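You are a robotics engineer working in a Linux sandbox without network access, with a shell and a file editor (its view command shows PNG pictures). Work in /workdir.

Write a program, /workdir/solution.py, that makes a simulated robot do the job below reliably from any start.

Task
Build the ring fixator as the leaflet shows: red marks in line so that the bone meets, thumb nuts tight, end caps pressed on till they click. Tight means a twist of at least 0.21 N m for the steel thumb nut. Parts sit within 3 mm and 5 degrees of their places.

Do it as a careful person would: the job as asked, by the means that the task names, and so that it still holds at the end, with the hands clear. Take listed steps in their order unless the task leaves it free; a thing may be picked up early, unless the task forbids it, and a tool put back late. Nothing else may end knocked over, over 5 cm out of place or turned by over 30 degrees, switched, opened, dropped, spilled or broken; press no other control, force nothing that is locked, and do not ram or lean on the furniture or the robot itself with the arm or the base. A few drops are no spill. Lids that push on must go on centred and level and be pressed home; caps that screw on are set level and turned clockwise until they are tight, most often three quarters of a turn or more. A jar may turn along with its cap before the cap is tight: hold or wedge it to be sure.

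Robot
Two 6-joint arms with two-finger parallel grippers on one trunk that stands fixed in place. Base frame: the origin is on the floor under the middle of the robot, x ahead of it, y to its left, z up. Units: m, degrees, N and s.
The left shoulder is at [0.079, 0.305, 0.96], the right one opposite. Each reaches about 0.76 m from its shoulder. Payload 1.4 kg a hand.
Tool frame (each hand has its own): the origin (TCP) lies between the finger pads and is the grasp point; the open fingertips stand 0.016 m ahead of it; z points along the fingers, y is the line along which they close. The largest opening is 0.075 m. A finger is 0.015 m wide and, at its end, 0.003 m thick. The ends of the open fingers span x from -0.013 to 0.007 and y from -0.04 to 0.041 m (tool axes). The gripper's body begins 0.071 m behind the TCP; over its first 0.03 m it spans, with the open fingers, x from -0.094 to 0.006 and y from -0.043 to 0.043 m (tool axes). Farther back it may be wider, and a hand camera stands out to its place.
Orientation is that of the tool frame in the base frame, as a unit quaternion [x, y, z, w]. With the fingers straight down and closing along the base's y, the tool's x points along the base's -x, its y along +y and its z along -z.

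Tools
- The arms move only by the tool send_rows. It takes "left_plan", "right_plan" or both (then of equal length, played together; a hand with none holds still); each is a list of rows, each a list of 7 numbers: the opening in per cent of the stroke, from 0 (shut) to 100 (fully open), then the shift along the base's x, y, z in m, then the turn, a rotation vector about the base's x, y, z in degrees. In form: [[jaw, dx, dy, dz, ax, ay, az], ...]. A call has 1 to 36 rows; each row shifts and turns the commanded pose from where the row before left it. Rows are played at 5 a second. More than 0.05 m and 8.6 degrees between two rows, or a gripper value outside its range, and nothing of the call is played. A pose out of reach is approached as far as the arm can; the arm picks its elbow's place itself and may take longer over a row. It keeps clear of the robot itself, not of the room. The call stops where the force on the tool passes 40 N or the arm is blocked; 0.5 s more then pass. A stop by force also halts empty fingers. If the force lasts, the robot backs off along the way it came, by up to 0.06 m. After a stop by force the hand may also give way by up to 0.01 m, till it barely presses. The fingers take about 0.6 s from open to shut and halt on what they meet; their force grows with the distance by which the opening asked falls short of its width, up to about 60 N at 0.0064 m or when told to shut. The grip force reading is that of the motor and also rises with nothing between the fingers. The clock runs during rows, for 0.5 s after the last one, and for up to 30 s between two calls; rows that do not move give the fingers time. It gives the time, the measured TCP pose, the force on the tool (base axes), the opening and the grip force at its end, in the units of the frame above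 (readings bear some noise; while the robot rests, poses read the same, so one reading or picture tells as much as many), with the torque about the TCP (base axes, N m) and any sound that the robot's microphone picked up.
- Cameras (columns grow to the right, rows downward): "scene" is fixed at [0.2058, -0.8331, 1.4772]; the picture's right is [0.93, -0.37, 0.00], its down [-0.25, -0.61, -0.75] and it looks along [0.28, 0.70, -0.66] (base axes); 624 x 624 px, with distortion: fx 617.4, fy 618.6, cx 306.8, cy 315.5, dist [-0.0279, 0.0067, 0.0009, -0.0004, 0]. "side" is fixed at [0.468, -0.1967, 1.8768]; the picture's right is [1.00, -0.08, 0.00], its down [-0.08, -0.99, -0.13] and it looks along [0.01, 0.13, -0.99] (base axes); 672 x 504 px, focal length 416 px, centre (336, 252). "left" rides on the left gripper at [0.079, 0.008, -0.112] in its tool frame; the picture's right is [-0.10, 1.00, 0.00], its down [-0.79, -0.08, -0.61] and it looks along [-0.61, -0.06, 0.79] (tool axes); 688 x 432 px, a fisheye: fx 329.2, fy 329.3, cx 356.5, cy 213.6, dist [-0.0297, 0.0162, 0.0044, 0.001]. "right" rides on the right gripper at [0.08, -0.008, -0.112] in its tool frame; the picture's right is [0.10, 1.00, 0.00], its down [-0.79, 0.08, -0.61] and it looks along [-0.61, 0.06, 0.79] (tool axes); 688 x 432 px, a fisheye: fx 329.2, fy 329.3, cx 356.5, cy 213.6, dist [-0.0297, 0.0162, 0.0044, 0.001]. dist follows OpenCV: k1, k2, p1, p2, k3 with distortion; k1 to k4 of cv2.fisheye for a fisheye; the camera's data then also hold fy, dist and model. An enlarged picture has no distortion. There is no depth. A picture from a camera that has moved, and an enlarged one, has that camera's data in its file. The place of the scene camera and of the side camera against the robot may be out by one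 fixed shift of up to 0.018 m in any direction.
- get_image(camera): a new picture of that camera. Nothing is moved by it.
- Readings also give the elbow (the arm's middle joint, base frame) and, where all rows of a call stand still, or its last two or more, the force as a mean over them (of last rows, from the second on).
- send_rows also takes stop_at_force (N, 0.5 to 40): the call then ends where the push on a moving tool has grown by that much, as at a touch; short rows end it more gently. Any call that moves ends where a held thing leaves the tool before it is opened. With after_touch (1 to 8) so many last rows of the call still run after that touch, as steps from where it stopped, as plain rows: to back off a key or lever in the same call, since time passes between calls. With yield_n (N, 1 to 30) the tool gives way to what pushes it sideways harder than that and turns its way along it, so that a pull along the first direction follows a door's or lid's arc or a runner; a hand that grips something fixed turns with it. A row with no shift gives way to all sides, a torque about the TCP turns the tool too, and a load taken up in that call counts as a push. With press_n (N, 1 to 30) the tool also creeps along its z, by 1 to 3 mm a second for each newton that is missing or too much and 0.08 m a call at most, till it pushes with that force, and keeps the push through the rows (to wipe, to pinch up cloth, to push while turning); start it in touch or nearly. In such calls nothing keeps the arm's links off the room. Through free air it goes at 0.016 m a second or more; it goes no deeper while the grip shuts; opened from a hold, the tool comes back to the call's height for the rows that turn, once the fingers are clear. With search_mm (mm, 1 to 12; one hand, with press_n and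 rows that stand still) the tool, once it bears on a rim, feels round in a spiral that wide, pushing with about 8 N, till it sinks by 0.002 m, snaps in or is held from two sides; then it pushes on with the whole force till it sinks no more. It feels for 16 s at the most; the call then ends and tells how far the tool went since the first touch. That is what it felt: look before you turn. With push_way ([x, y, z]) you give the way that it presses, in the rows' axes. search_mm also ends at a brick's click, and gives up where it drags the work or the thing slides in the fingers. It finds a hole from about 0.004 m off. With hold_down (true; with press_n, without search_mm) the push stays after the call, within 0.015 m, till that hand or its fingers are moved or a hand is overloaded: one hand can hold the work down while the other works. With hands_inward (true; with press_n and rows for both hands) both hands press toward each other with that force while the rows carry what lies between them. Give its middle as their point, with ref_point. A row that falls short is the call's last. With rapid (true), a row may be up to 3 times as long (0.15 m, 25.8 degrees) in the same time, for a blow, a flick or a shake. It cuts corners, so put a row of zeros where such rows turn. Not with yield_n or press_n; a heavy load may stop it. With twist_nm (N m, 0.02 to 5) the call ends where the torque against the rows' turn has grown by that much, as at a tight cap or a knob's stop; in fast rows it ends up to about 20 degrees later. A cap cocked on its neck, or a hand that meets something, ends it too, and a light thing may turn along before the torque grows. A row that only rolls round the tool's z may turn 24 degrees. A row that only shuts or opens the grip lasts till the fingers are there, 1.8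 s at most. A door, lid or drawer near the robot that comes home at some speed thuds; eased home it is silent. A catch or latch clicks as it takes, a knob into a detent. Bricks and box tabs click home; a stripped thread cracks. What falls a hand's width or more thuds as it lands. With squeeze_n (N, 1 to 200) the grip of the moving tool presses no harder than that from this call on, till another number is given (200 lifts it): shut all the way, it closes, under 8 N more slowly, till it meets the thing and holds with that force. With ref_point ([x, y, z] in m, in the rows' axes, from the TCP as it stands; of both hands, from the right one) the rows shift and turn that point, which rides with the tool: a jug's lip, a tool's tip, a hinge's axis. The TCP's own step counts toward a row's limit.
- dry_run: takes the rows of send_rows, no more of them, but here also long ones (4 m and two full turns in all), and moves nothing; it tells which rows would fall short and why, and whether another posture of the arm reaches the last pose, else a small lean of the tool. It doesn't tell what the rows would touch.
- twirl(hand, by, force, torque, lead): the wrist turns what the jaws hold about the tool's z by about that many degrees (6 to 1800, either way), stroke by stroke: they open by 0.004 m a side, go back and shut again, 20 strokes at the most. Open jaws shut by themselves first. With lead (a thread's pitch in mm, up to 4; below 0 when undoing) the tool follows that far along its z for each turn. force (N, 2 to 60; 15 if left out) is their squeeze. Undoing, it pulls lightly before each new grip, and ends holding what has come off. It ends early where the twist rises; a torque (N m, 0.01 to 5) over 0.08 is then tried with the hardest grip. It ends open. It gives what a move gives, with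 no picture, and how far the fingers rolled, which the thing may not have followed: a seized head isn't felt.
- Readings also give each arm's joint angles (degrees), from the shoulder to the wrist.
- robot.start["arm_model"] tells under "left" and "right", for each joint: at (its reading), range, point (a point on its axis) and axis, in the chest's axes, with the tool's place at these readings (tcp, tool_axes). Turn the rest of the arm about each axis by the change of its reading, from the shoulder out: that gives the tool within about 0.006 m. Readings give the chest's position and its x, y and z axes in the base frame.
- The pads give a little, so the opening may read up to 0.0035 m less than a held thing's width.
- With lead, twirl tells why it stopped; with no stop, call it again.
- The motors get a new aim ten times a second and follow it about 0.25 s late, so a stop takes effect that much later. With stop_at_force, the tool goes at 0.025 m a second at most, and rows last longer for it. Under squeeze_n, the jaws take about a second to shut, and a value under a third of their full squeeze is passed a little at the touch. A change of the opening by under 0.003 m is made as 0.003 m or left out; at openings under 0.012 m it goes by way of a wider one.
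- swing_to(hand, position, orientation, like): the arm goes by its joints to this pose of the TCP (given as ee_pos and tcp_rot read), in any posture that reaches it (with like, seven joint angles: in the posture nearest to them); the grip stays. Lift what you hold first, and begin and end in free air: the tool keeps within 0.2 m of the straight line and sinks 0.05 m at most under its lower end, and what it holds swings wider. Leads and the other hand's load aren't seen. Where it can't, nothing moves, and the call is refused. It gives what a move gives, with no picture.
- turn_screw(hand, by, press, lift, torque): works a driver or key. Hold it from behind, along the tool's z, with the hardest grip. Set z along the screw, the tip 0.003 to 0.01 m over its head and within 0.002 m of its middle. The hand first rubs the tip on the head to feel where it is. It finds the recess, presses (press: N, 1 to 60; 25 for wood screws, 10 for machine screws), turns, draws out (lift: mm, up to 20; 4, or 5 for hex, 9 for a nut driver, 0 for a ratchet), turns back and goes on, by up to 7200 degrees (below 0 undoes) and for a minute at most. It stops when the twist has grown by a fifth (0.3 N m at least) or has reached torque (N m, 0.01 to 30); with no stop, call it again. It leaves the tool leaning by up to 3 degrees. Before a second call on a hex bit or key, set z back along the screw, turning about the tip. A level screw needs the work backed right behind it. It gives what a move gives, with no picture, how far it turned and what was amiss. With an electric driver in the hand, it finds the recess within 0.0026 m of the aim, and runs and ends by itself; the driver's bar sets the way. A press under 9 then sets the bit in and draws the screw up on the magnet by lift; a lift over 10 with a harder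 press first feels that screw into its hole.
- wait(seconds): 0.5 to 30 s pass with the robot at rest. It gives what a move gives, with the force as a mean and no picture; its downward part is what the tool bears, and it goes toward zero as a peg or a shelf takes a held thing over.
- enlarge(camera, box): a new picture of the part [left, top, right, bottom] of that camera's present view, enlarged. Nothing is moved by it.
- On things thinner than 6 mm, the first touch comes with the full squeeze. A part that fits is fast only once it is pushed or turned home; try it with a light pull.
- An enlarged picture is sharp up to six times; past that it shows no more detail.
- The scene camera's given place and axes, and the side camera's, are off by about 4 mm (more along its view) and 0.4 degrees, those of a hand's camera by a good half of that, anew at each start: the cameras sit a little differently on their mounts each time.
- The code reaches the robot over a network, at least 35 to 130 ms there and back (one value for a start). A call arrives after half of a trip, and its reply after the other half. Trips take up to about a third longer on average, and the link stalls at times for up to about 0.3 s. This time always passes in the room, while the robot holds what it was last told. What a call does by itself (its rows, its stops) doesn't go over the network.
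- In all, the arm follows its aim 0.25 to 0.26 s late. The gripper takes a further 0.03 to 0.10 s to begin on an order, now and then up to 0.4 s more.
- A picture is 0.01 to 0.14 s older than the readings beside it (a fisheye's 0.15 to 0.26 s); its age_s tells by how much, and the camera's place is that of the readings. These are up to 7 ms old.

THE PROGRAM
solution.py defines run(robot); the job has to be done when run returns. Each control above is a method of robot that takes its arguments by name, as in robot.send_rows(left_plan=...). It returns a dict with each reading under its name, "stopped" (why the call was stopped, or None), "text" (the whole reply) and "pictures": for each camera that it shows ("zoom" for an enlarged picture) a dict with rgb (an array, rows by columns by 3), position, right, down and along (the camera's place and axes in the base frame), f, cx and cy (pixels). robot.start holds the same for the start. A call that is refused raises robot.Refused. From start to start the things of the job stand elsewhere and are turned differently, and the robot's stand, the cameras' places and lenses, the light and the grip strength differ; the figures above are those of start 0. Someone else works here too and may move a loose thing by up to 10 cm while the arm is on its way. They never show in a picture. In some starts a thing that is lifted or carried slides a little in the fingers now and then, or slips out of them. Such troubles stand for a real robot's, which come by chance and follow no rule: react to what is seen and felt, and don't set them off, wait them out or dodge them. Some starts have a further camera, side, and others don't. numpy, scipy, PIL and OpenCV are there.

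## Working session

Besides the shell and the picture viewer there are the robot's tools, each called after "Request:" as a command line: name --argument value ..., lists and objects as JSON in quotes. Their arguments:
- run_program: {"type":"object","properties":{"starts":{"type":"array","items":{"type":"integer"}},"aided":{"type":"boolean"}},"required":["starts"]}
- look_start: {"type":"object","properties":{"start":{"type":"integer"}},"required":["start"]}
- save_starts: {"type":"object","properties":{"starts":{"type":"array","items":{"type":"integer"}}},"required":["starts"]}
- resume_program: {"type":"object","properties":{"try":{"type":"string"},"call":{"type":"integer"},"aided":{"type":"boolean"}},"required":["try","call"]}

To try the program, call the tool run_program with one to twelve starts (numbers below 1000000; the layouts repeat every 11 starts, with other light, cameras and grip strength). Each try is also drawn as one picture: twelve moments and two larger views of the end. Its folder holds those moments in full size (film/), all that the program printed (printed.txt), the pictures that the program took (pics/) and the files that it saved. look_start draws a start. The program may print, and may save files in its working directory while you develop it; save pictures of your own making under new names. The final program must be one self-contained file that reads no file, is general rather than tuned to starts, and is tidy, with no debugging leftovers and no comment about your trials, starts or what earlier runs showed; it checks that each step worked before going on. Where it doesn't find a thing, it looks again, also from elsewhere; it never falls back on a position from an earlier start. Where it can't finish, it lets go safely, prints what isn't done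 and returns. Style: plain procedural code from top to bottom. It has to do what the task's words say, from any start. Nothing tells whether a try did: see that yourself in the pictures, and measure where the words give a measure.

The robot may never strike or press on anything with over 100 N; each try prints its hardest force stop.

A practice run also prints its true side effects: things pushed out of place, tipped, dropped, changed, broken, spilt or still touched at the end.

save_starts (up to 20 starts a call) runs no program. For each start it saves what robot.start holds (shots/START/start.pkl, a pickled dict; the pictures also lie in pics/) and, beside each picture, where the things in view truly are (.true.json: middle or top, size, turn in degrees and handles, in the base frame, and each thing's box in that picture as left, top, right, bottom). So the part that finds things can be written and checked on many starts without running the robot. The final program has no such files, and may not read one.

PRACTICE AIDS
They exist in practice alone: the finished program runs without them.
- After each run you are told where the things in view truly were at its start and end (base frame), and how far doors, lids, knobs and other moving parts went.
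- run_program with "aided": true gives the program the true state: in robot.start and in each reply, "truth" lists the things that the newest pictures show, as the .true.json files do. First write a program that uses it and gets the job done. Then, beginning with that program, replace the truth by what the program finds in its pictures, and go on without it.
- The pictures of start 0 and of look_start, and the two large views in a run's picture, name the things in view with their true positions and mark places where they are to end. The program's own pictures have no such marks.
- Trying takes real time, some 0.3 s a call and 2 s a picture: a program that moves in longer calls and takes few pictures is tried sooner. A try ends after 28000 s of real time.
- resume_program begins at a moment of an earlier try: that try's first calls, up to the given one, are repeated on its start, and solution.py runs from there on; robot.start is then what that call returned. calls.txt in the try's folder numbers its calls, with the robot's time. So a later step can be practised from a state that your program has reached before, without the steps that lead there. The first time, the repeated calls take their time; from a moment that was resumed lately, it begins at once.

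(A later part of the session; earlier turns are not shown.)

```bash
cd /workdir; cut -c1-230 runs/026_start33/trace.txt | head -150
```

```text
[25 34s] calibrated left 10 rms [0.17 0.53 0.22 0.05 0.03 0.1 ] off [-0.   0.  -0.4  0.1 -0.9 -2. ] base [ 0.5341 -0.0983  0.7404] 0.28
[48 72s] calibrated right 10 rms [0.15 0.16 0.1  0.05 0.02 0.05] off [ 0.3 -0.1  0.1 -1.2 -0.   2. ] base [ 0.5341 -0.0983  0.7404] 0.28
[50 75s] spot [ 0.42   -0.2983  0.7604] [('gold ring', 0.91), ('collar', 0.84), ('collar', 0.84), ('collar', 0.82)]
[52 79s] spot [ 0.6    -0.2983  0.7604] [('gold ring', 0.96)]
[54 83s] spot [ 0.6    -0.4983  0.7604] [('collar', 0.96), ('collar', 0.89), ('collar', 0.9), ('thumb nut', 0.89), ('thumb nut', 0.9), ('thumb nut', 0.88), ('end cap', 0.98), ('end cap', 0.93), ('end cap', 0.92), ('end cap', 0.93)
[56 87s] spot [ 0.42   -0.4983  0.7604] [('collar', 0.82), ('thumb nut', 0.89), ('thumb nut', 0.87), ('thumb nut', 0.86), ('thumb nut', 0.91), ('end cap', 0.93), ('end cap', 0.93), ('end cap', 0.95), ('end cap', 0.95), ('end cap',
[59 95s] spot [0.42   0.1017 0.7604] [('blue ring', 0.96)]
[61 99s] spot [0.6    0.1017 0.7604] [('blue ring', 0.96)]
[63 103s] spot [0.6    0.3017 0.7604] [('short spacer', 0.91), ('short spacer', 0.89), ('long spacer', 0.96), ('long spacer', 0.96)]
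[65 107s] spot [0.42   0.3017 0.7604] [('short spacer', 0.91), ('short spacer', 0.92), ('short spacer', 0.92), ('long spacer', 0.92), ('long spacer', 0.92), ('long spacer', 0.91)]
[65 107s] surveyed True [('gold ring', [0.487, -0.293, 0.78]), ('collar', [0.491, -0.436, 0.748]), ('collar', [0.546, -0.447, 0.748]), ('collar', [0.6, -0.458, 0.748]), ('thumb nut', [0.482, -0.485, 0.748]), ('thumb nut', [0.59, -
[65 107s] checkpoint short_spacer0
[65 107s] pick short spacer left [0.57   0.3134 0.7484] tilt/pick/place/drop/cost [ 55. -48. -51.   5.   3.]
[67 113s]  locate 0.99 [-0.1  0.9  0.3] colour 0.50
[71 120s]  locate 1.0 [ 0.2 -0.8  0.6] colour 0.75
[73 123s]  picked F [-0.8  0.3  0.1] Tq [-0.01 -0.01  0.02] op 13.9
[75 128s]  hold 0.94 [-0.1  0.3 -0. ] mm [0.3 0.6 0. ] deg op 13.9
[78 134s]  unsettled [-0.1 -0.8  0.3] [-0.27 -0.64  0.86 -0.98 -0.35 -0.27]
[79 134s]  frame 0.79 [-0.3 -0.8 -0.1]
[82 139s]  frame 0.79 [-0.5 -0.8  0.3]
[82 139s]  lined up [-0.4  0.6  2.1] mm [-0.  -0.   0.2] deg
[83 141s]  hole True circles 0 [-0.8  0.9 -7.7]
[99 164s]  slid [  -0.8    1.  -140. ] of 139.5 F [ 1.8 -0.7  0.5] Tq [0.01 0.02 0.01] op 13.9
[104 171s]  frame 0.85 [ 0.4  0.1 -0.2]
[104 171s]  height 0.96 0.1 colour 1.00
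[104 171s] checkpoint short_spacer1
[104 171s] pick short spacer left [0.473  0.3655 0.7484] tilt/pick/place/drop/cost [ 35. -57. -39.  37.   0.]
[106 177s]  locate 0.99 [-1.1 -1.1  0.7] colour 1.00
[110 184s]  locate 0.99 [-0.4  0.6  0.3] colour 0.50
[112 186s]  picked F [-0.1  0.6 -0.4] Tq [ 0.04  0.01 -0.02] op 14.1
[114 191s]  hold 0.97 [ 1.  -0.1  0.1] mm [ 1.1 -0.2  0. ] deg op 14.1
[117 196s]  frame 0.79 [ 0.  -0.1  0.5]
[117 196s]  lined up [-0.4  0.5  1.6] mm [ 0.1  0.  -0.3] deg
[118 198s]  hole True circles 0 [-0.9  0.8 -5.5]
[127 211s]  slid [  -0.8    1.  -108.1] of 107.8 F [ 1.4 -0.8  0. ] Tq [ 0.    0.   -0.02] op 14.1
[132 217s]  frame 0.82 [-0.3  0.2 -0. ]
[132 217s]  height 0.92 -0.3 colour 1.00
[132 217s] checkpoint short_spacer2
[132 217s] pick short spacer left [0.5215 0.3397 0.7484] tilt/pick/place/drop/cost [ 55. -42. -54.   5.   1.]
[134 222s]  locate 0.99 [-1.3 -1.2  0.4] colour 0.50
[137 227s]  locate 1.0 [-0.   0.3 -0.2] colour 0.71
[139 230s]  picked F [ 0.1  0.2 -0.5] Tq [ 0.01 -0.03 -0.02] op 13.9
[141 235s]  hold 0.91 [-0.1  0.6 -2.7] mm [-0.5  0.2 -0. ] deg op 13.9
[144 241s]  unsettled [-0.  -0.3  2.8] [-0.44 -0.21  0.26 -0.17 -0.48 -0.46]
[145 241s]  frame 0.88 [-1.  -0.2 -0.3]
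[147 244s]  frame 0.88 [-1.2 -0.9  0.4]
[150 248s]  frame 0.89 [-0.8 -0.4  0. ]
[150 248s]  lined up [-0.  -1.3  5.7] mm [ 0.1  0.  -0.3] deg
[151 250s]  hole True circles 0 [-0.7  0.7 -5.2]
[165 270s]  slid [   0.     0.3 -138.8] of 139.5 F [0.5 0.4 2.1] Tq [ 0.   -0.01  0.  ] op 13.9
[170 278s]  frame 0.8 [ 0.   0.4 -0.1]
[170 278s]  height 0.97 -0.1 colour 1.00
[170 278s] checkpoint blue_ring
[170 278s] pick blue ring right [0.5474 0.1025 0.7804] tilt/pick/place/drop/cost [40. 55.  0.  0.  1.]
[173 292s]  locate 0.91 [0.4 0.1 0.3] colour 0.94
[176 297s]  locate 0.89 [-0.5  0.1 -0.1] colour 0.82
[178 300s]  picked F [ 1.4  0.8 -1.8] Tq [0.   0.   0.02] op 23.0
[180 304s]  hold 0.88 [-0.9  0.5  1. ] mm [ 0.2 -0.4  0.1] deg op 23.0
[184 310s]  frame 0.94 [ 0.   0.4 -0.4]
[184 310s]  lined up [-0.5 -0.1  2.8] mm [-0.3  0.1  0.2] deg
[185 312s]  hole True circles 0 [-2.6  0.9 -7.4]
[194 325s]  slid [  -2.4    0.2 -104.1] of 105.0 F [-0.1  0.4  0.5] Tq [0.05 0.09 0.07] op 23.0
[199 332s]  frame 0.58 [-0.1  0.1  0.1]
[199 332s]  height 0.91 -0.0 colour 0.86
[199 332s] checkpoint long_spacer0
[199 332s] pick long spacer left [0.4955 0.2905 0.7484] tilt/pick/place/drop/cost [ 55. -48. -36.   0.   1.]
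[202 343s]  locate 0.98 [-1.5 -2.2 -0.1] colour 1.00
[206 350s]  locate 0.99 [ 0.1  1.7 -0.5] colour 1.00
[209 355s]  picked F [ 0.4  0.2 -0.1] Tq [0. 0. 0.] op 14.1
[211 360s]  hold 1.0 [0.9 0.2 0.5] mm [0.9 0.1 0. ] deg op 13.9
[215 366s]  frame 0.85 [-0.1 -0.7  0.4]
[215 366s]  lined up [-0.1  0.5  4.2] mm [ 0.1  0.1 -0.3] deg
[216 368s]  hole True circles 0 [-0.6  1.  -6. ]
[228 386s]  slid [ -0.1   0.8 -99.1] of 99.0 F [ 2.8 -2.1 -0.4] Tq [0.02 0.03 0.01] op 13.9
[233 392s]  frame 0.84 [-0.6 -0.9  0. ]
[233 392s]  height 0.71 0.4 colour 1.00
[233 392s] checkpoint long_spacer1
[233 392s] pick long spacer left [0.5442 0.2648 0.7484] tilt/pick/place/drop/cost [ 35. -66. -39.   0.  -2.]
[235 396s]  locate 0.99 [-1.2  0.2 -0.6] colour 1.00
[239 403s]  locate 0.99 [-0.3 -0.6  0.6] colour 1.00
[241 406s]  picked F [-0.4 -0.2 -1. ] Tq [ 0.04 -0.01 -0.01] op 14.7
[243 410s]  hold 0.94 [ 0.7 -0.3  0.2] mm [ 0.1 -0.3 -0. ] deg op 14.6
[246 414s]  frame 0.76 [ 0.1 -0.1  0.4]
[246 414s]  lined up [0.6 0.6 2.2] mm [-0.   0.1  0.1] deg
[248 420s]  hole True circles 1 [ -1.1   1.8 -11.3]
[256 431s]  slid [ -0.4   1.3 -99.6] of 99.0 F [ 1.9 -3.   1.3] Tq [ 0.01  0.   -0.01] op 14.1
[261 438s]  frame 0.81 [ 0.7  1.3 -0.1]
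[261 438s]  height 0.66 0.5 colour 1.00
[261 438s] checkpoint long_spacer2
[261 438s] pick long spacer left [0.4471 0.3166 0.7484] tilt/pick/place/drop/cost [ 50.  54. -45.   0.   0.]
[263 442s]  locate 0.97 [-2.  -1.1  0.4] colour 1.00
[267 451s]  unsettled [-0.4 -2.2 -0.3] [-0.6  -0.3   0.62  0.65 -0.53 -1.36]
[268 451s]  locate 0.91 [ 0.2 -0.6  0.3] colour 1.00
[272 460s]  unsettled [-0.1 -3.2  0.1] [-0.6  -0.36  0.57  0.79 -0.42 -1.5 ]
[274 462s]  picked F [-0.7  0.  -0.5] Tq [-0.04  0.01  0.  ] op 14.6
[276 467s]  hold 0.93 [ 0.4  0.9 -0.7] mm [-2.1  1.6  0. ] deg op 14.6
[279 474s]  unsettled [-0.8 -0.8  1.4] [-0.6  -0.19  0.1  -0.11 -0.48 -0.36]
[280 474s]  frame 0.74 [ 0.1  0.6 -0.7]
[280 474s]  lined up [-0.3  0.6  3.2] mm [ 0.1 -0.   0.3] deg
[282 479s]  hole True circles 1 [ -0.2  -0.5 -10.6]
[298 502s]  slid [  1.8  -2.5 -98.4] of 99.0 F [ 1.1 -1.  -0.5] Tq [-0.02  0.03  0.04] op 14.1
[303 509s]  frame 0.68 [-1.  -0.5  0.7]
[303 509s]  height 0.97 0.1 colour 1.00
[303 509s] checkpoint gold_ring
[303 509s] pick gold ring right [ 0.4865 -0.2934  0.7802] tilt/pick/place/drop/cost [ 35. -66.  21.   0.  -2.]
[306 520s]  locate 0.88 [-0.2  1.2  0.4] colour 0.88
[310 527s]  locate 0.86 [-0.1  1.2  0.2] colour 0.73
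[312 531s]  picked F [-1.7 -1.1 -2.5] Tq [ 0.02  0.01 -0.02] op 35.2
[314 536s]  hold 0.87 [0.3 0.3 1. ] mm [-0.1 -0.4 -0.2] deg op 35.2
[317 543s]  unsettled [ 0.6 -0.   2.1] [ 0.27 -0.16 -0.14 -0.51  0.41  0.35]
[318 543s]  frame 0.61 [ 0.7 -0.3 -0.5]
[320 545s]  frame 0.6 [ 0.8 -0.2 -0.7]
[324 552s]  frame 0.63 [ 0.8  0.1 -0.8]
[324 552s]  lined up [-0.3 -0.6  3.9] mm [-0.1 -0.1 -0.3] deg
[325 554s]  hole True circles 0 [-2.6 -1.2 -5.6]
[330 561s]  slid [ -2.7  -1.4 -43.2] of 44.0 F [ 0.3 -0.3  0.2] Tq [-0.05 -0.03  0.  ] op 35.0
[335 567s]  frame 0.47 None
[335 567s]  height 0.82 -0.3 colour 0.81
[335 567s] checkpoint collar0
[335 567s] pick collar right [ 0.4914 -0.4359  0.7484] tilt/pick/place/drop/cost [ 35. -90.  21.   1.  -2.]
[337 573s]  locate 0.94 [-1.   0.3  1.6] colour 1.00
[341 582s]  unsettled [ 1.5 -0.   0.5] [ 0.25  0.73 -0.49  0.23 -0.33  0.35]
[342 582s]  locate 0.99 [ 0.2  0.7 -0. ] colour 1.00
[345 586s]  picked F [ 0.4  0.5 -0.7] Tq [ 0.    0.01 -0.02] op 15.4
[346 588s] STOPPED: stopped in row 7 (right hand): the held thing left the tool; the commanded pose is now the measured one
[346 588s] HEARD: thud
[346 588s] !! Mishap in play: the part has slipped out of the fingers
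[346 588s] >> empty_hands
[351 596s]  frame 0.8 [-0.4  0.4 -0.2]
[352 596s]  height 0.51 None colour 0.67
[354 599s]  frame 0.8 [ 0.4 -0.2 -0.3]
[355 599s]  height 0.1 None colour 1.00
[357 603s]  frame 0.78 [-0.   0.3  0.1]
[358 603s]  height 0.45 None colour 0.92
[360 607s]  frame 0.88 [ 0.3 -0.4 -0.7]
[361 607s]  height 0.28 None colour 1.00
[363 613s]  frame 0.8 [0.2 0.1 0.3]
[364 613s]  height 0.45 None colour 1.00
[364 613s] >> look_again
[366 618s] spot [ 0.42   -0.4983  0.7604] [('collar', 0.84), ('collar', 0.88), ('collar', 0.86), ('thumb nut', 0.88), ('thumb nut', 0.83), ('end cap', 0.95), ('end cap', 0.71), ('end cap', 0.95), ('end cap', 0.77), ('end cap', 0.7
[368 621s] spot [ 0.6    -0.4983  0.7604] [('collar', 0.92), ('collar', 0.89), ('collar', 0.85), ('thumb nut', 0.89), ('thumb nut', 0.89), ('thumb nut', 0.91), ('end cap', 0.98), ('end cap', 0.91), ('end cap', 0.93), ('end cap', 0
[368 621s] surveyed True [('end cap', [0.526, -0.547, 0.748]), ('collar', [0.492, -0.436, 0.748]), ('collar', [0.545, -0.447, 0.748]), ('collar', [0.599, -0.458, 0.748]), ('thumb nut', [0.481, -0.485, 0.748]), ('thumb nut', [0.536
[368 621s] pick collar right [ 0.492  -0.4358  0.7484] tilt/pick/place/drop/cost [ 35. -90.  21.   1.  -2.]
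[370 627s]  locate 0.97 [-0.7  1.   1.5] colour 1.00
[374 634s]  locate 1.0 [ 0.1 -0.1  0. ] colour 1.00
[376 637s]  picked F [ 0.6  0.4 -1.4] Tq [-0.03 -0.04  0.03] op 14.6
[378 642s]  hold 0.95 [0.4 0.5 0. ] mm [-0.5 -0.  -0. ] deg op 14.6
[382 648s]  frame 0.76 [-0.2 -0.2 -0.1]
[382 648s]  lined up [ 0.2 -0.5  5.2] mm [ 0.  -0.2  0.2] deg
[383 650s]  hole True circles 0 [-2.3 -0.2 -6. ]
```

```bash
cd /workdir; for s in 33 34 40; do echo == $s; grep -n -B12 -A10 "Mishap" runs/026_start$s/trace.txt | cut -c1-250; done
```

```text
== 33
115-[325 554s]  hole True circles 0 [-2.6 -1.2 -5.6]
116-[330 561s]  slid [ -2.7  -1.4 -43.2] of 44.0 F [ 0.3 -0.3  0.2] Tq [-0.05 -0.03  0.  ] op 35.0
117-[335 567s]  frame 0.47 None
118-[335 567s]  height 0.82 -0.3 colour 0.81
119-[335 567s] checkpoint collar0
120-[335 567s] pick collar right [ 0.4914 -0.4359  0.7484] tilt/pick/place/drop/cost [ 35. -90.  21.   1.  -2.]
121-[337 573s]  locate 0.94 [-1.   0.3  1.6] colour 1.00
122-[341 582s]  unsettled [ 1.5 -0.   0.5] [ 0.25  0.73 -0.49  0.23 -0.33  0.35]
123-[342 582s]  locate 0.99 [ 0.2  0.7 -0. ] colour 1.00
124-[345 586s]  picked F [ 0.4  0.5 -0.7] Tq [ 0.    0.01 -0.02] op 15.4
125-[346 588s] STOPPED: stopped in row 7 (right hand): the held thing left the tool; the commanded pose is now the measured one
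126-[346 588s] HEARD: thud
127:[346 588s] !! Mishap in play: the part has slipped out of the fingers
128-[346 588s] >> empty_hands
129-[351 596s]  frame 0.8 [-0.4  0.4 -0.2]
130-[352 596s]  height 0.51 None colour 0.67
131-[354 599s]  frame 0.8 [ 0.4 -0.2 -0.3]
132-[355 599s]  height 0.1 None colour 1.00
133-[357 603s]  frame 0.78 [-0.   0.3  0.1]
134-[358 603s]  height 0.45 None colour 0.92
135-[360 607s]  frame 0.88 [ 0.3 -0.4 -0.7]
136-[361 607s]  height 0.28 None colour 1.00
137-[363 613s]  frame 0.8 [0.2 0.1 0.3]
== 34
143-[352 562s]  lined up [-0.4 -0.5  3.1] mm [-0.   0.3 -0.2] deg
144-[353 564s]  hole True circles 0 [-0.6  0.3 -4.4]
145-[355 567s]  slid [ -0.4   0.1 -36.6] of 36.7 F [ 0.7 -0.2  0.3] Tq [-0.01  0.01  0.  ] op 15.3
146-[360 573s]  frame 0.83 [ 0.3 -0.  -0.2]
147-[361 573s]  height 0.91 0.2 colour 1.00
148-[361 573s] checkpoint collar2
149-[361 573s] pick collar left [ 0.2995 -0.1412  0.7451] tilt/pick/place/drop/cost [ 35. -78. -69.   1.  -2.]
150-[363 579s]  locate 0.96 [-1.6  2.   2.5] colour 1.00
151-[367 585s]  locate 0.98 [-2.1 -0.5 -0.5] colour 1.00
152-[370 590s]  picked F [ 0.6 -1.2 -0.7] Tq [-0.04 -0.01 -0.03] op 15.3
153-[371 592s] STOPPED: stopped in row 7 (left hand): the held thing left the tool; the commanded pose is now the measured one
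154-[371 592s] HEARD: thud
155:[371 592s] !! Mishap in play: the part has slipped out of the fingers
156-[371 592s] >> empty_hands
157-[376 598s]  frame 0.77 [-0.1 -0.5 -0.2]
158-[377 598s]  height 0.27 None colour 1.00
159-[379 601s]  frame 0.75 [-0.6 -0.2  0.1]
160-[380 601s]  height 0.31 None colour 0.70
161-[382 604s]  frame 0.74 [ 0.3  0.  -0.2]
162-[383 604s]  height 0.41 None colour 0.92
163-[385 608s]  frame 0.81 [-0.4 -0.  -0.1]
164-[386 608s]  height 0.48 None colour 0.67
165-[388 613s]  frame 0.79 [-0.1  0.4 -0.2]
== 40
6-[56 86s] spot [ 0.42   -0.4569  0.7602] [('collar', 0.87), ('collar', 0.84), ('collar', 0.84), ('thumb nut', 0.96), ('thumb nut', 0.89), ('thumb nut', 0.92), ('thumb nut', 0.94), ('end cap', 0.93), ('end cap', 0.92), ('end cap', 0.95), ('end cap', 
7-[59 94s] spot [0.42   0.1431 0.7602] [('blue ring', 0.94)]
8-[61 98s] spot [0.6    0.1431 0.7602] [('blue ring', 0.97)]
9-[63 102s] spot [0.6    0.3431 0.7602] [('short spacer', 0.92), ('short spacer', 0.9), ('long spacer', 0.98), ('long spacer', 0.96), ('long spacer', 0.96)]
10-[65 106s] spot [0.42   0.3431 0.7602] [('short spacer', 0.9), ('short spacer', 0.92), ('short spacer', 0.91), ('short spacer', 0.91), ('long spacer', 0.92), ('long spacer', 0.83), ('long spacer', 0.84)]
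11-[65 106s] surveyed True [('gold ring', [0.457, -0.26, 0.781]), ('collar', [0.494, -0.411, 0.748]), ('collar', [0.549, -0.403, 0.748]), ('collar', [0.603, -0.395, 0.748]), ('thumb nut', [0.611, -0.444, 0.748]), ('end cap', [0.51, -0.511, 0.748]), (
12-[65 106s] checkpoint short_spacer0
13-[65 106s] pick short spacer left [0.5308 0.3729 0.7482] tilt/pick/place/drop/cost [ 45. -57. -48.  26.   1.]
14-[67 113s]  locate 0.99 [-0.9  0.4  1.2] colour 1.00
15-[71 119s]  locate 0.99 [-0.2 -0.4  0.2] colour 0.50
16-[73 122s]  picked F [-1.   0.3 -0.4] Tq [ 0.03 -0.01  0.01] op 15.0
17-[74 123s] STOPPED: stopped in row 5 (left hand): the held thing left the tool; the commanded pose is now the measured one
18:[74 123s] !! Mishap in play: the part has slipped out of the fingers
19-[74 123s] >> empty_hands
20-[79 130s]  frame 0.89 [ 0.1  0.1 -0.4]
21-[79 130s]  height 0.44 None colour 0.00
22-[81 133s]  frame 0.85 [-0.1 -0.2 -0.2]
23-[81 133s]  height 0.45 None colour 0.00
24-[83 136s]  frame 0.87 [ 0.1  0.1 -0.1]
25-[83 136s]  height 0.15 None colour 0.00
26-[85 141s]  frame 0.91 [0.1 0.  0.3]
27-[85 141s]  height 0.35 None colour 0.00
28-[87 146s]  frame 0.89 [ 0.4  0.1 -0.3]
```

```bash
cd /workdir; grep -v " locate\| frame\|unsettled" runs/026_start33/trace.txt | sed -n '/thumb_nut0/,$p' | cut -c1-200 | head -120
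```

```text
[437 730s] checkpoint thumb_nut0
[437 730s] pick thumb nut right [ 0.4814 -0.4855  0.7484] tilt/pick/place/drop/cost [ 35. -96.  21.   0.  -2.]
[444 745s]  picked F [-1.9  0.1 -0.2] Tq [0.01 0.01 0.02] op 26.6
[446 750s]  hold 0.94 [ 0.2 -0.8  0.6] mm [-1.   0.1 -0.2] deg op 26.6
[450 757s]  lined up [0.2 0.2 1.5] mm [ 0.3 -0.1  0. ] deg
[451 759s]  hole True circles 0 [-1.9 -0.1 -6.5]
[452 760s]  slid [ -1.4   0.2 -23.1] of 23.0 F [ 0.7 -0.4  1.7] Tq [ 0.06  0.09 -0.01] op 26.6
[458 766s]  height 0.88 6.0 colour 1.00
[458 766s]  swing right [ 40.  46. -22.]
[468 783s]   twists [0.04, 0.05]
[474 793s]   twists [0.06, 0.04]
[480 803s]   twists [0.07, 0.05]
[488 815s]   twists [0.05, 0.04]
[494 825s]   twists [0.05, 0.03]
[500 834s]   twists [0.02, 0.05]
[509 849s]   twists [0.02, 0.05]
[515 858s]   twists [0.03, -0.03]
[521 868s]   twists [0.03, 0.05]
[530 882s]   twists [0.04, 0.02]
[536 891s]   twists [0.04, 0.06]
[542 901s]   twists [0.01, 0.01]
[550 913s]   twists [0.04, 0.03]
[556 923s]   twists [0.01, 0.03]
[562 932s]   twists [0.02, 0.02]
[570 944s]   twists [0.03, 0.06]
[576 954s]   twists [0.06, 0.04]
[582 963s]   twists [0.07, 0.03]
[591 977s]   twists [0.04, 0.07]
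[597 987s]   twists [-0.04, 0.03]
[603 996s]   twists [0.07, 0.08]
[611 1008s]   twists [0.06, 0.05]
[617 1017s]   twists [-0.01, 0.05]
[623 1027s]   twists [0.06, 0.05]
[631 1039s]   twists [0.07, 0.01]
[637 1049s]   twists [0.07, 0.04]
[643 1058s]   twists [0.03, 0.01]
[652 1072s]   twists [0.03, -0.01]
[658 1082s]   twists [0.05, 0.05]
[664 1092s]   twists [0.02, 0.06]
[672 1104s]   twists [0.06, 0.04]
[678 1114s]   twists [0.04, 0.27]
[688 1127s]   last twists [0.22, 0.21, 0.28, 0.32, 0.34]
[691 1130s]  height 0.91 0.3 colour 1.00
[691 1130s] checkpoint thumb_nut1
[691 1130s] pick thumb nut right [ 0.5357 -0.4964  0.7484] tilt/pick/place/drop/cost [ 35. -84.   0.   0.  -2.]
[699 1146s]  picked F [-0.1  0.8 -1.8] Tq [-0.01 -0.02 -0.01] op 26.2
[701 1151s]  hold 0.9 [ 0.4 -1.1  0.1] mm [-1.5  0.2  2.6] deg op 25.9
[708 1162s]  lined up [-0.5 -0.1  4.7] mm [ 0.  -0.  -0.2] deg
[709 1164s]  hole True circles 0 [-1.6 -0.1 -5.3]
[711 1167s]  slid [ -1.4   0.1 -23.1] of 23.0 F [ 0.7 -0.2 -0.8] Tq [0.02 0.05 0.  ] op 25.9
[717 1173s]  height 0.95 5.8 colour 1.00
[717 1173s]  swing right [ 35.  91. -31.]
[728 1196s]   twists [0.05, 0.03, 0.0]
[735 1209s]   twists [0.05, 0.05, 0.01]
[742 1222s]   twists [0.05, 0.03, 0.07]
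[752 1240s]   twists [0.05, 0.04, 0.04]
[759 1253s]   twists [0.06, 0.04, 0.02]
[766 1266s]   twists [0.05, 0.05, 0.0]
[776 1284s]   twists [0.05, 0.04, 0.07]
[783 1297s]   twists [0.07, 0.05, 0.0]
[790 1311s]   twists [0.04, 0.06, 0.06]
[800 1329s]   twists [0.08, 0.03, -0.02]
[807 1342s]   twists [0.01, 0.05, 0.04]
[814 1355s]   twists [-0.02, 0.05, 0.01]
[824 1373s]   twists [0.03, 0.02, 0.01]
[831 1387s]   twists [0.06, 0.02, 0.03]
[838 1400s]   twists [0.04, 0.05, 0.03]
[848 1418s]   twists [0.01, 0.04, 0.05]
[855 1431s]   twists [0.05, 0.04, 0.0]
[871 1457s]   twists [0.05, 0.14, 0.08, 0.08, 0.1, 0.09, 0.18, 0.13, 0.19, 0.26, 0.31, 0.27]
[890 1483s]   last twists [0.23, 0.29, 0.24, 0.21, 0.15, 0.17, 0.04, 0.15, 0.23, 0.37, 0.34]
[893 1486s]  height 0.93 -0.1 colour 1.00
[893 1486s] checkpoint thumb_nut2
[893 1486s] pick thumb nut right [ 0.59   -0.5073  0.7484] tilt/pick/place/drop/cost [ 35. -57. -21.   0.  -2.]
[901 1502s]  picked F [-1.7  0.4 -1.6] Tq [-0.02 -0.01  0.02] op 26.1
[903 1507s]  hold 0.9 [ 0.6 -0.5  1.7] mm [-0.6  0.4 -0.2] deg op 26.1
[908 1513s]  lined up [0.  0.  3.4] mm [ 0.2  0.2 -0.1] deg
[909 1515s]  hole True circles 0 [-1.3  0.2 -5.2]
[911 1518s]  slid [ -1.3   0.8 -23.4] of 23.0 F [ 1.5  0.  -0.5] Tq [-0.05 -0.06 -0.01] op 26.1
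[917 1524s]  height 0.89 5.7 colour 1.00
[917 1524s]  swing right [ 40.  91. -52.]
[929 1549s]   twists [0.05, 0.04, 0.03, 0.06]
[937 1564s]   twists [0.0, 0.05, 0.08, 0.05]
[945 1579s]   twists [0.0, 0.02, 0.05, 0.04]
[956 1598s]   twists [0.03, 0.03, 0.04, 0.02]
[964 1613s]   twists [0.03, 0.07, 0.06, 0.09]
[972 1628s]   twists [0.04, 0.05, 0.02, 0.04]
[983 1647s]   twists [-0.08, 0.03, 0.04, 0.08]
[991 1662s]   twists [0.04, 0.05, 0.04, 0.06]
[999 1676s]   twists [0.04, 0.07, 0.04, 0.03]
[1010 1696s]   twists [0.06, 0.02, 0.08, 0.01]
[1018 1711s]   twists [0.07, 0.01, 0.09, 0.02]
[1026 1726s]   twists [0.05, 0.03, 0.09, -0.02]
[1036 1742s]   twists [0.07, 0.05, 0.03, 0.03]
[1044 1757s]   twists [0.01, 0.06, 0.05, 0.0]
[1052 1772s]   twists [0.0, 0.03, 0.05, -0.01]
[1066 1791s]   last twists [0.22, 0.17, 0.19, 0.28, 0.31, 0.32]
[1069 1794s]  height 0.93 -0.1 colour 1.00
[1069 1794s] checkpoint end_cap0
[1069 1794s] pick end cap right [ 0.5264 -0.5468  0.7484] tilt/pick/place/drop/cost [ 35. -87.  21.   0.  -2.]
[1076 1808s]  picked F [-1.1  0.8 -0.8] Tq [-0.01 -0.01  0.02] op 12.6
[1078 1813s]  hold 0.96 [ 0.3 -1.7 -0.1] mm [-1.   1.1 -0. ] deg op 12.6
[1081 1818s]  lined up [-0.7  0.1  2.7] mm [ 0.2 -0.3 -0.1] deg
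[1082 1820s]  hole True circles 0 [-1.6 -0.1 -8.7]
[1082 1820s]  slid [-1.6 -0.1 -8.7] of 9.0 F [3.6 0.3 1.7] Tq [ 0.   -0.03  0.04] op 12.6
[1086 1825s] HEARD: snap
[1087 1827s]  cap True force 14 [ -1.2  -0.1 -10.6] F [-2.4  0.   0.2] Tq [-0.01  0.03  0.01] op 12.6
[1093 1832s]  height 0.93 -0.1 colour 1.00
[1093 1832s] checkpoint end_cap1
[1093 1832s] pick end cap right [ 0.4718 -0.5351  0.7484] tilt/pick/place/drop/cost [ 35. -99.   0.   0.  -2.]
[1102 1850s]  picked F [-1.6  1.1  0.4] Tq [-0.01  0.02 -0.04] op 12.8
[1104 1856s]  hold 1.0 [0.4 0.2 0. ] mm [-0.7  0.3 -0. ] deg op 12.8
[1110 1864s]  lined up [-0.   0.1  3.6] mm [0.2 0.  0.1] deg
[1111 1866s]  hole True circles 0 [-1.3  0.2 -7.9]
[1112 1868s]  slid [-0.5  0.6 -8.9] of 9.0 F [ 0.2 -1.1  1.9] Tq [0.01 0.01 0.01] op 12.8
[1115 1872s] HEARD: snap
[1116 1874s]  cap True force 11 [  0.1  -0.7 -10.1] F [-1.5 -1.1  1.9] Tq [0.04 0.01 0.  ] op 12.8
[1122 1879s]  height 0.97 0.1 colour 1.00
[1122 1879s] checkpoint end_cap2
[1122 1879s] pick end cap right [ 0.5806 -0.557   0.7484] tilt/pick/place/drop/cost [ 35. -51. -21.   0.  -2.]
```

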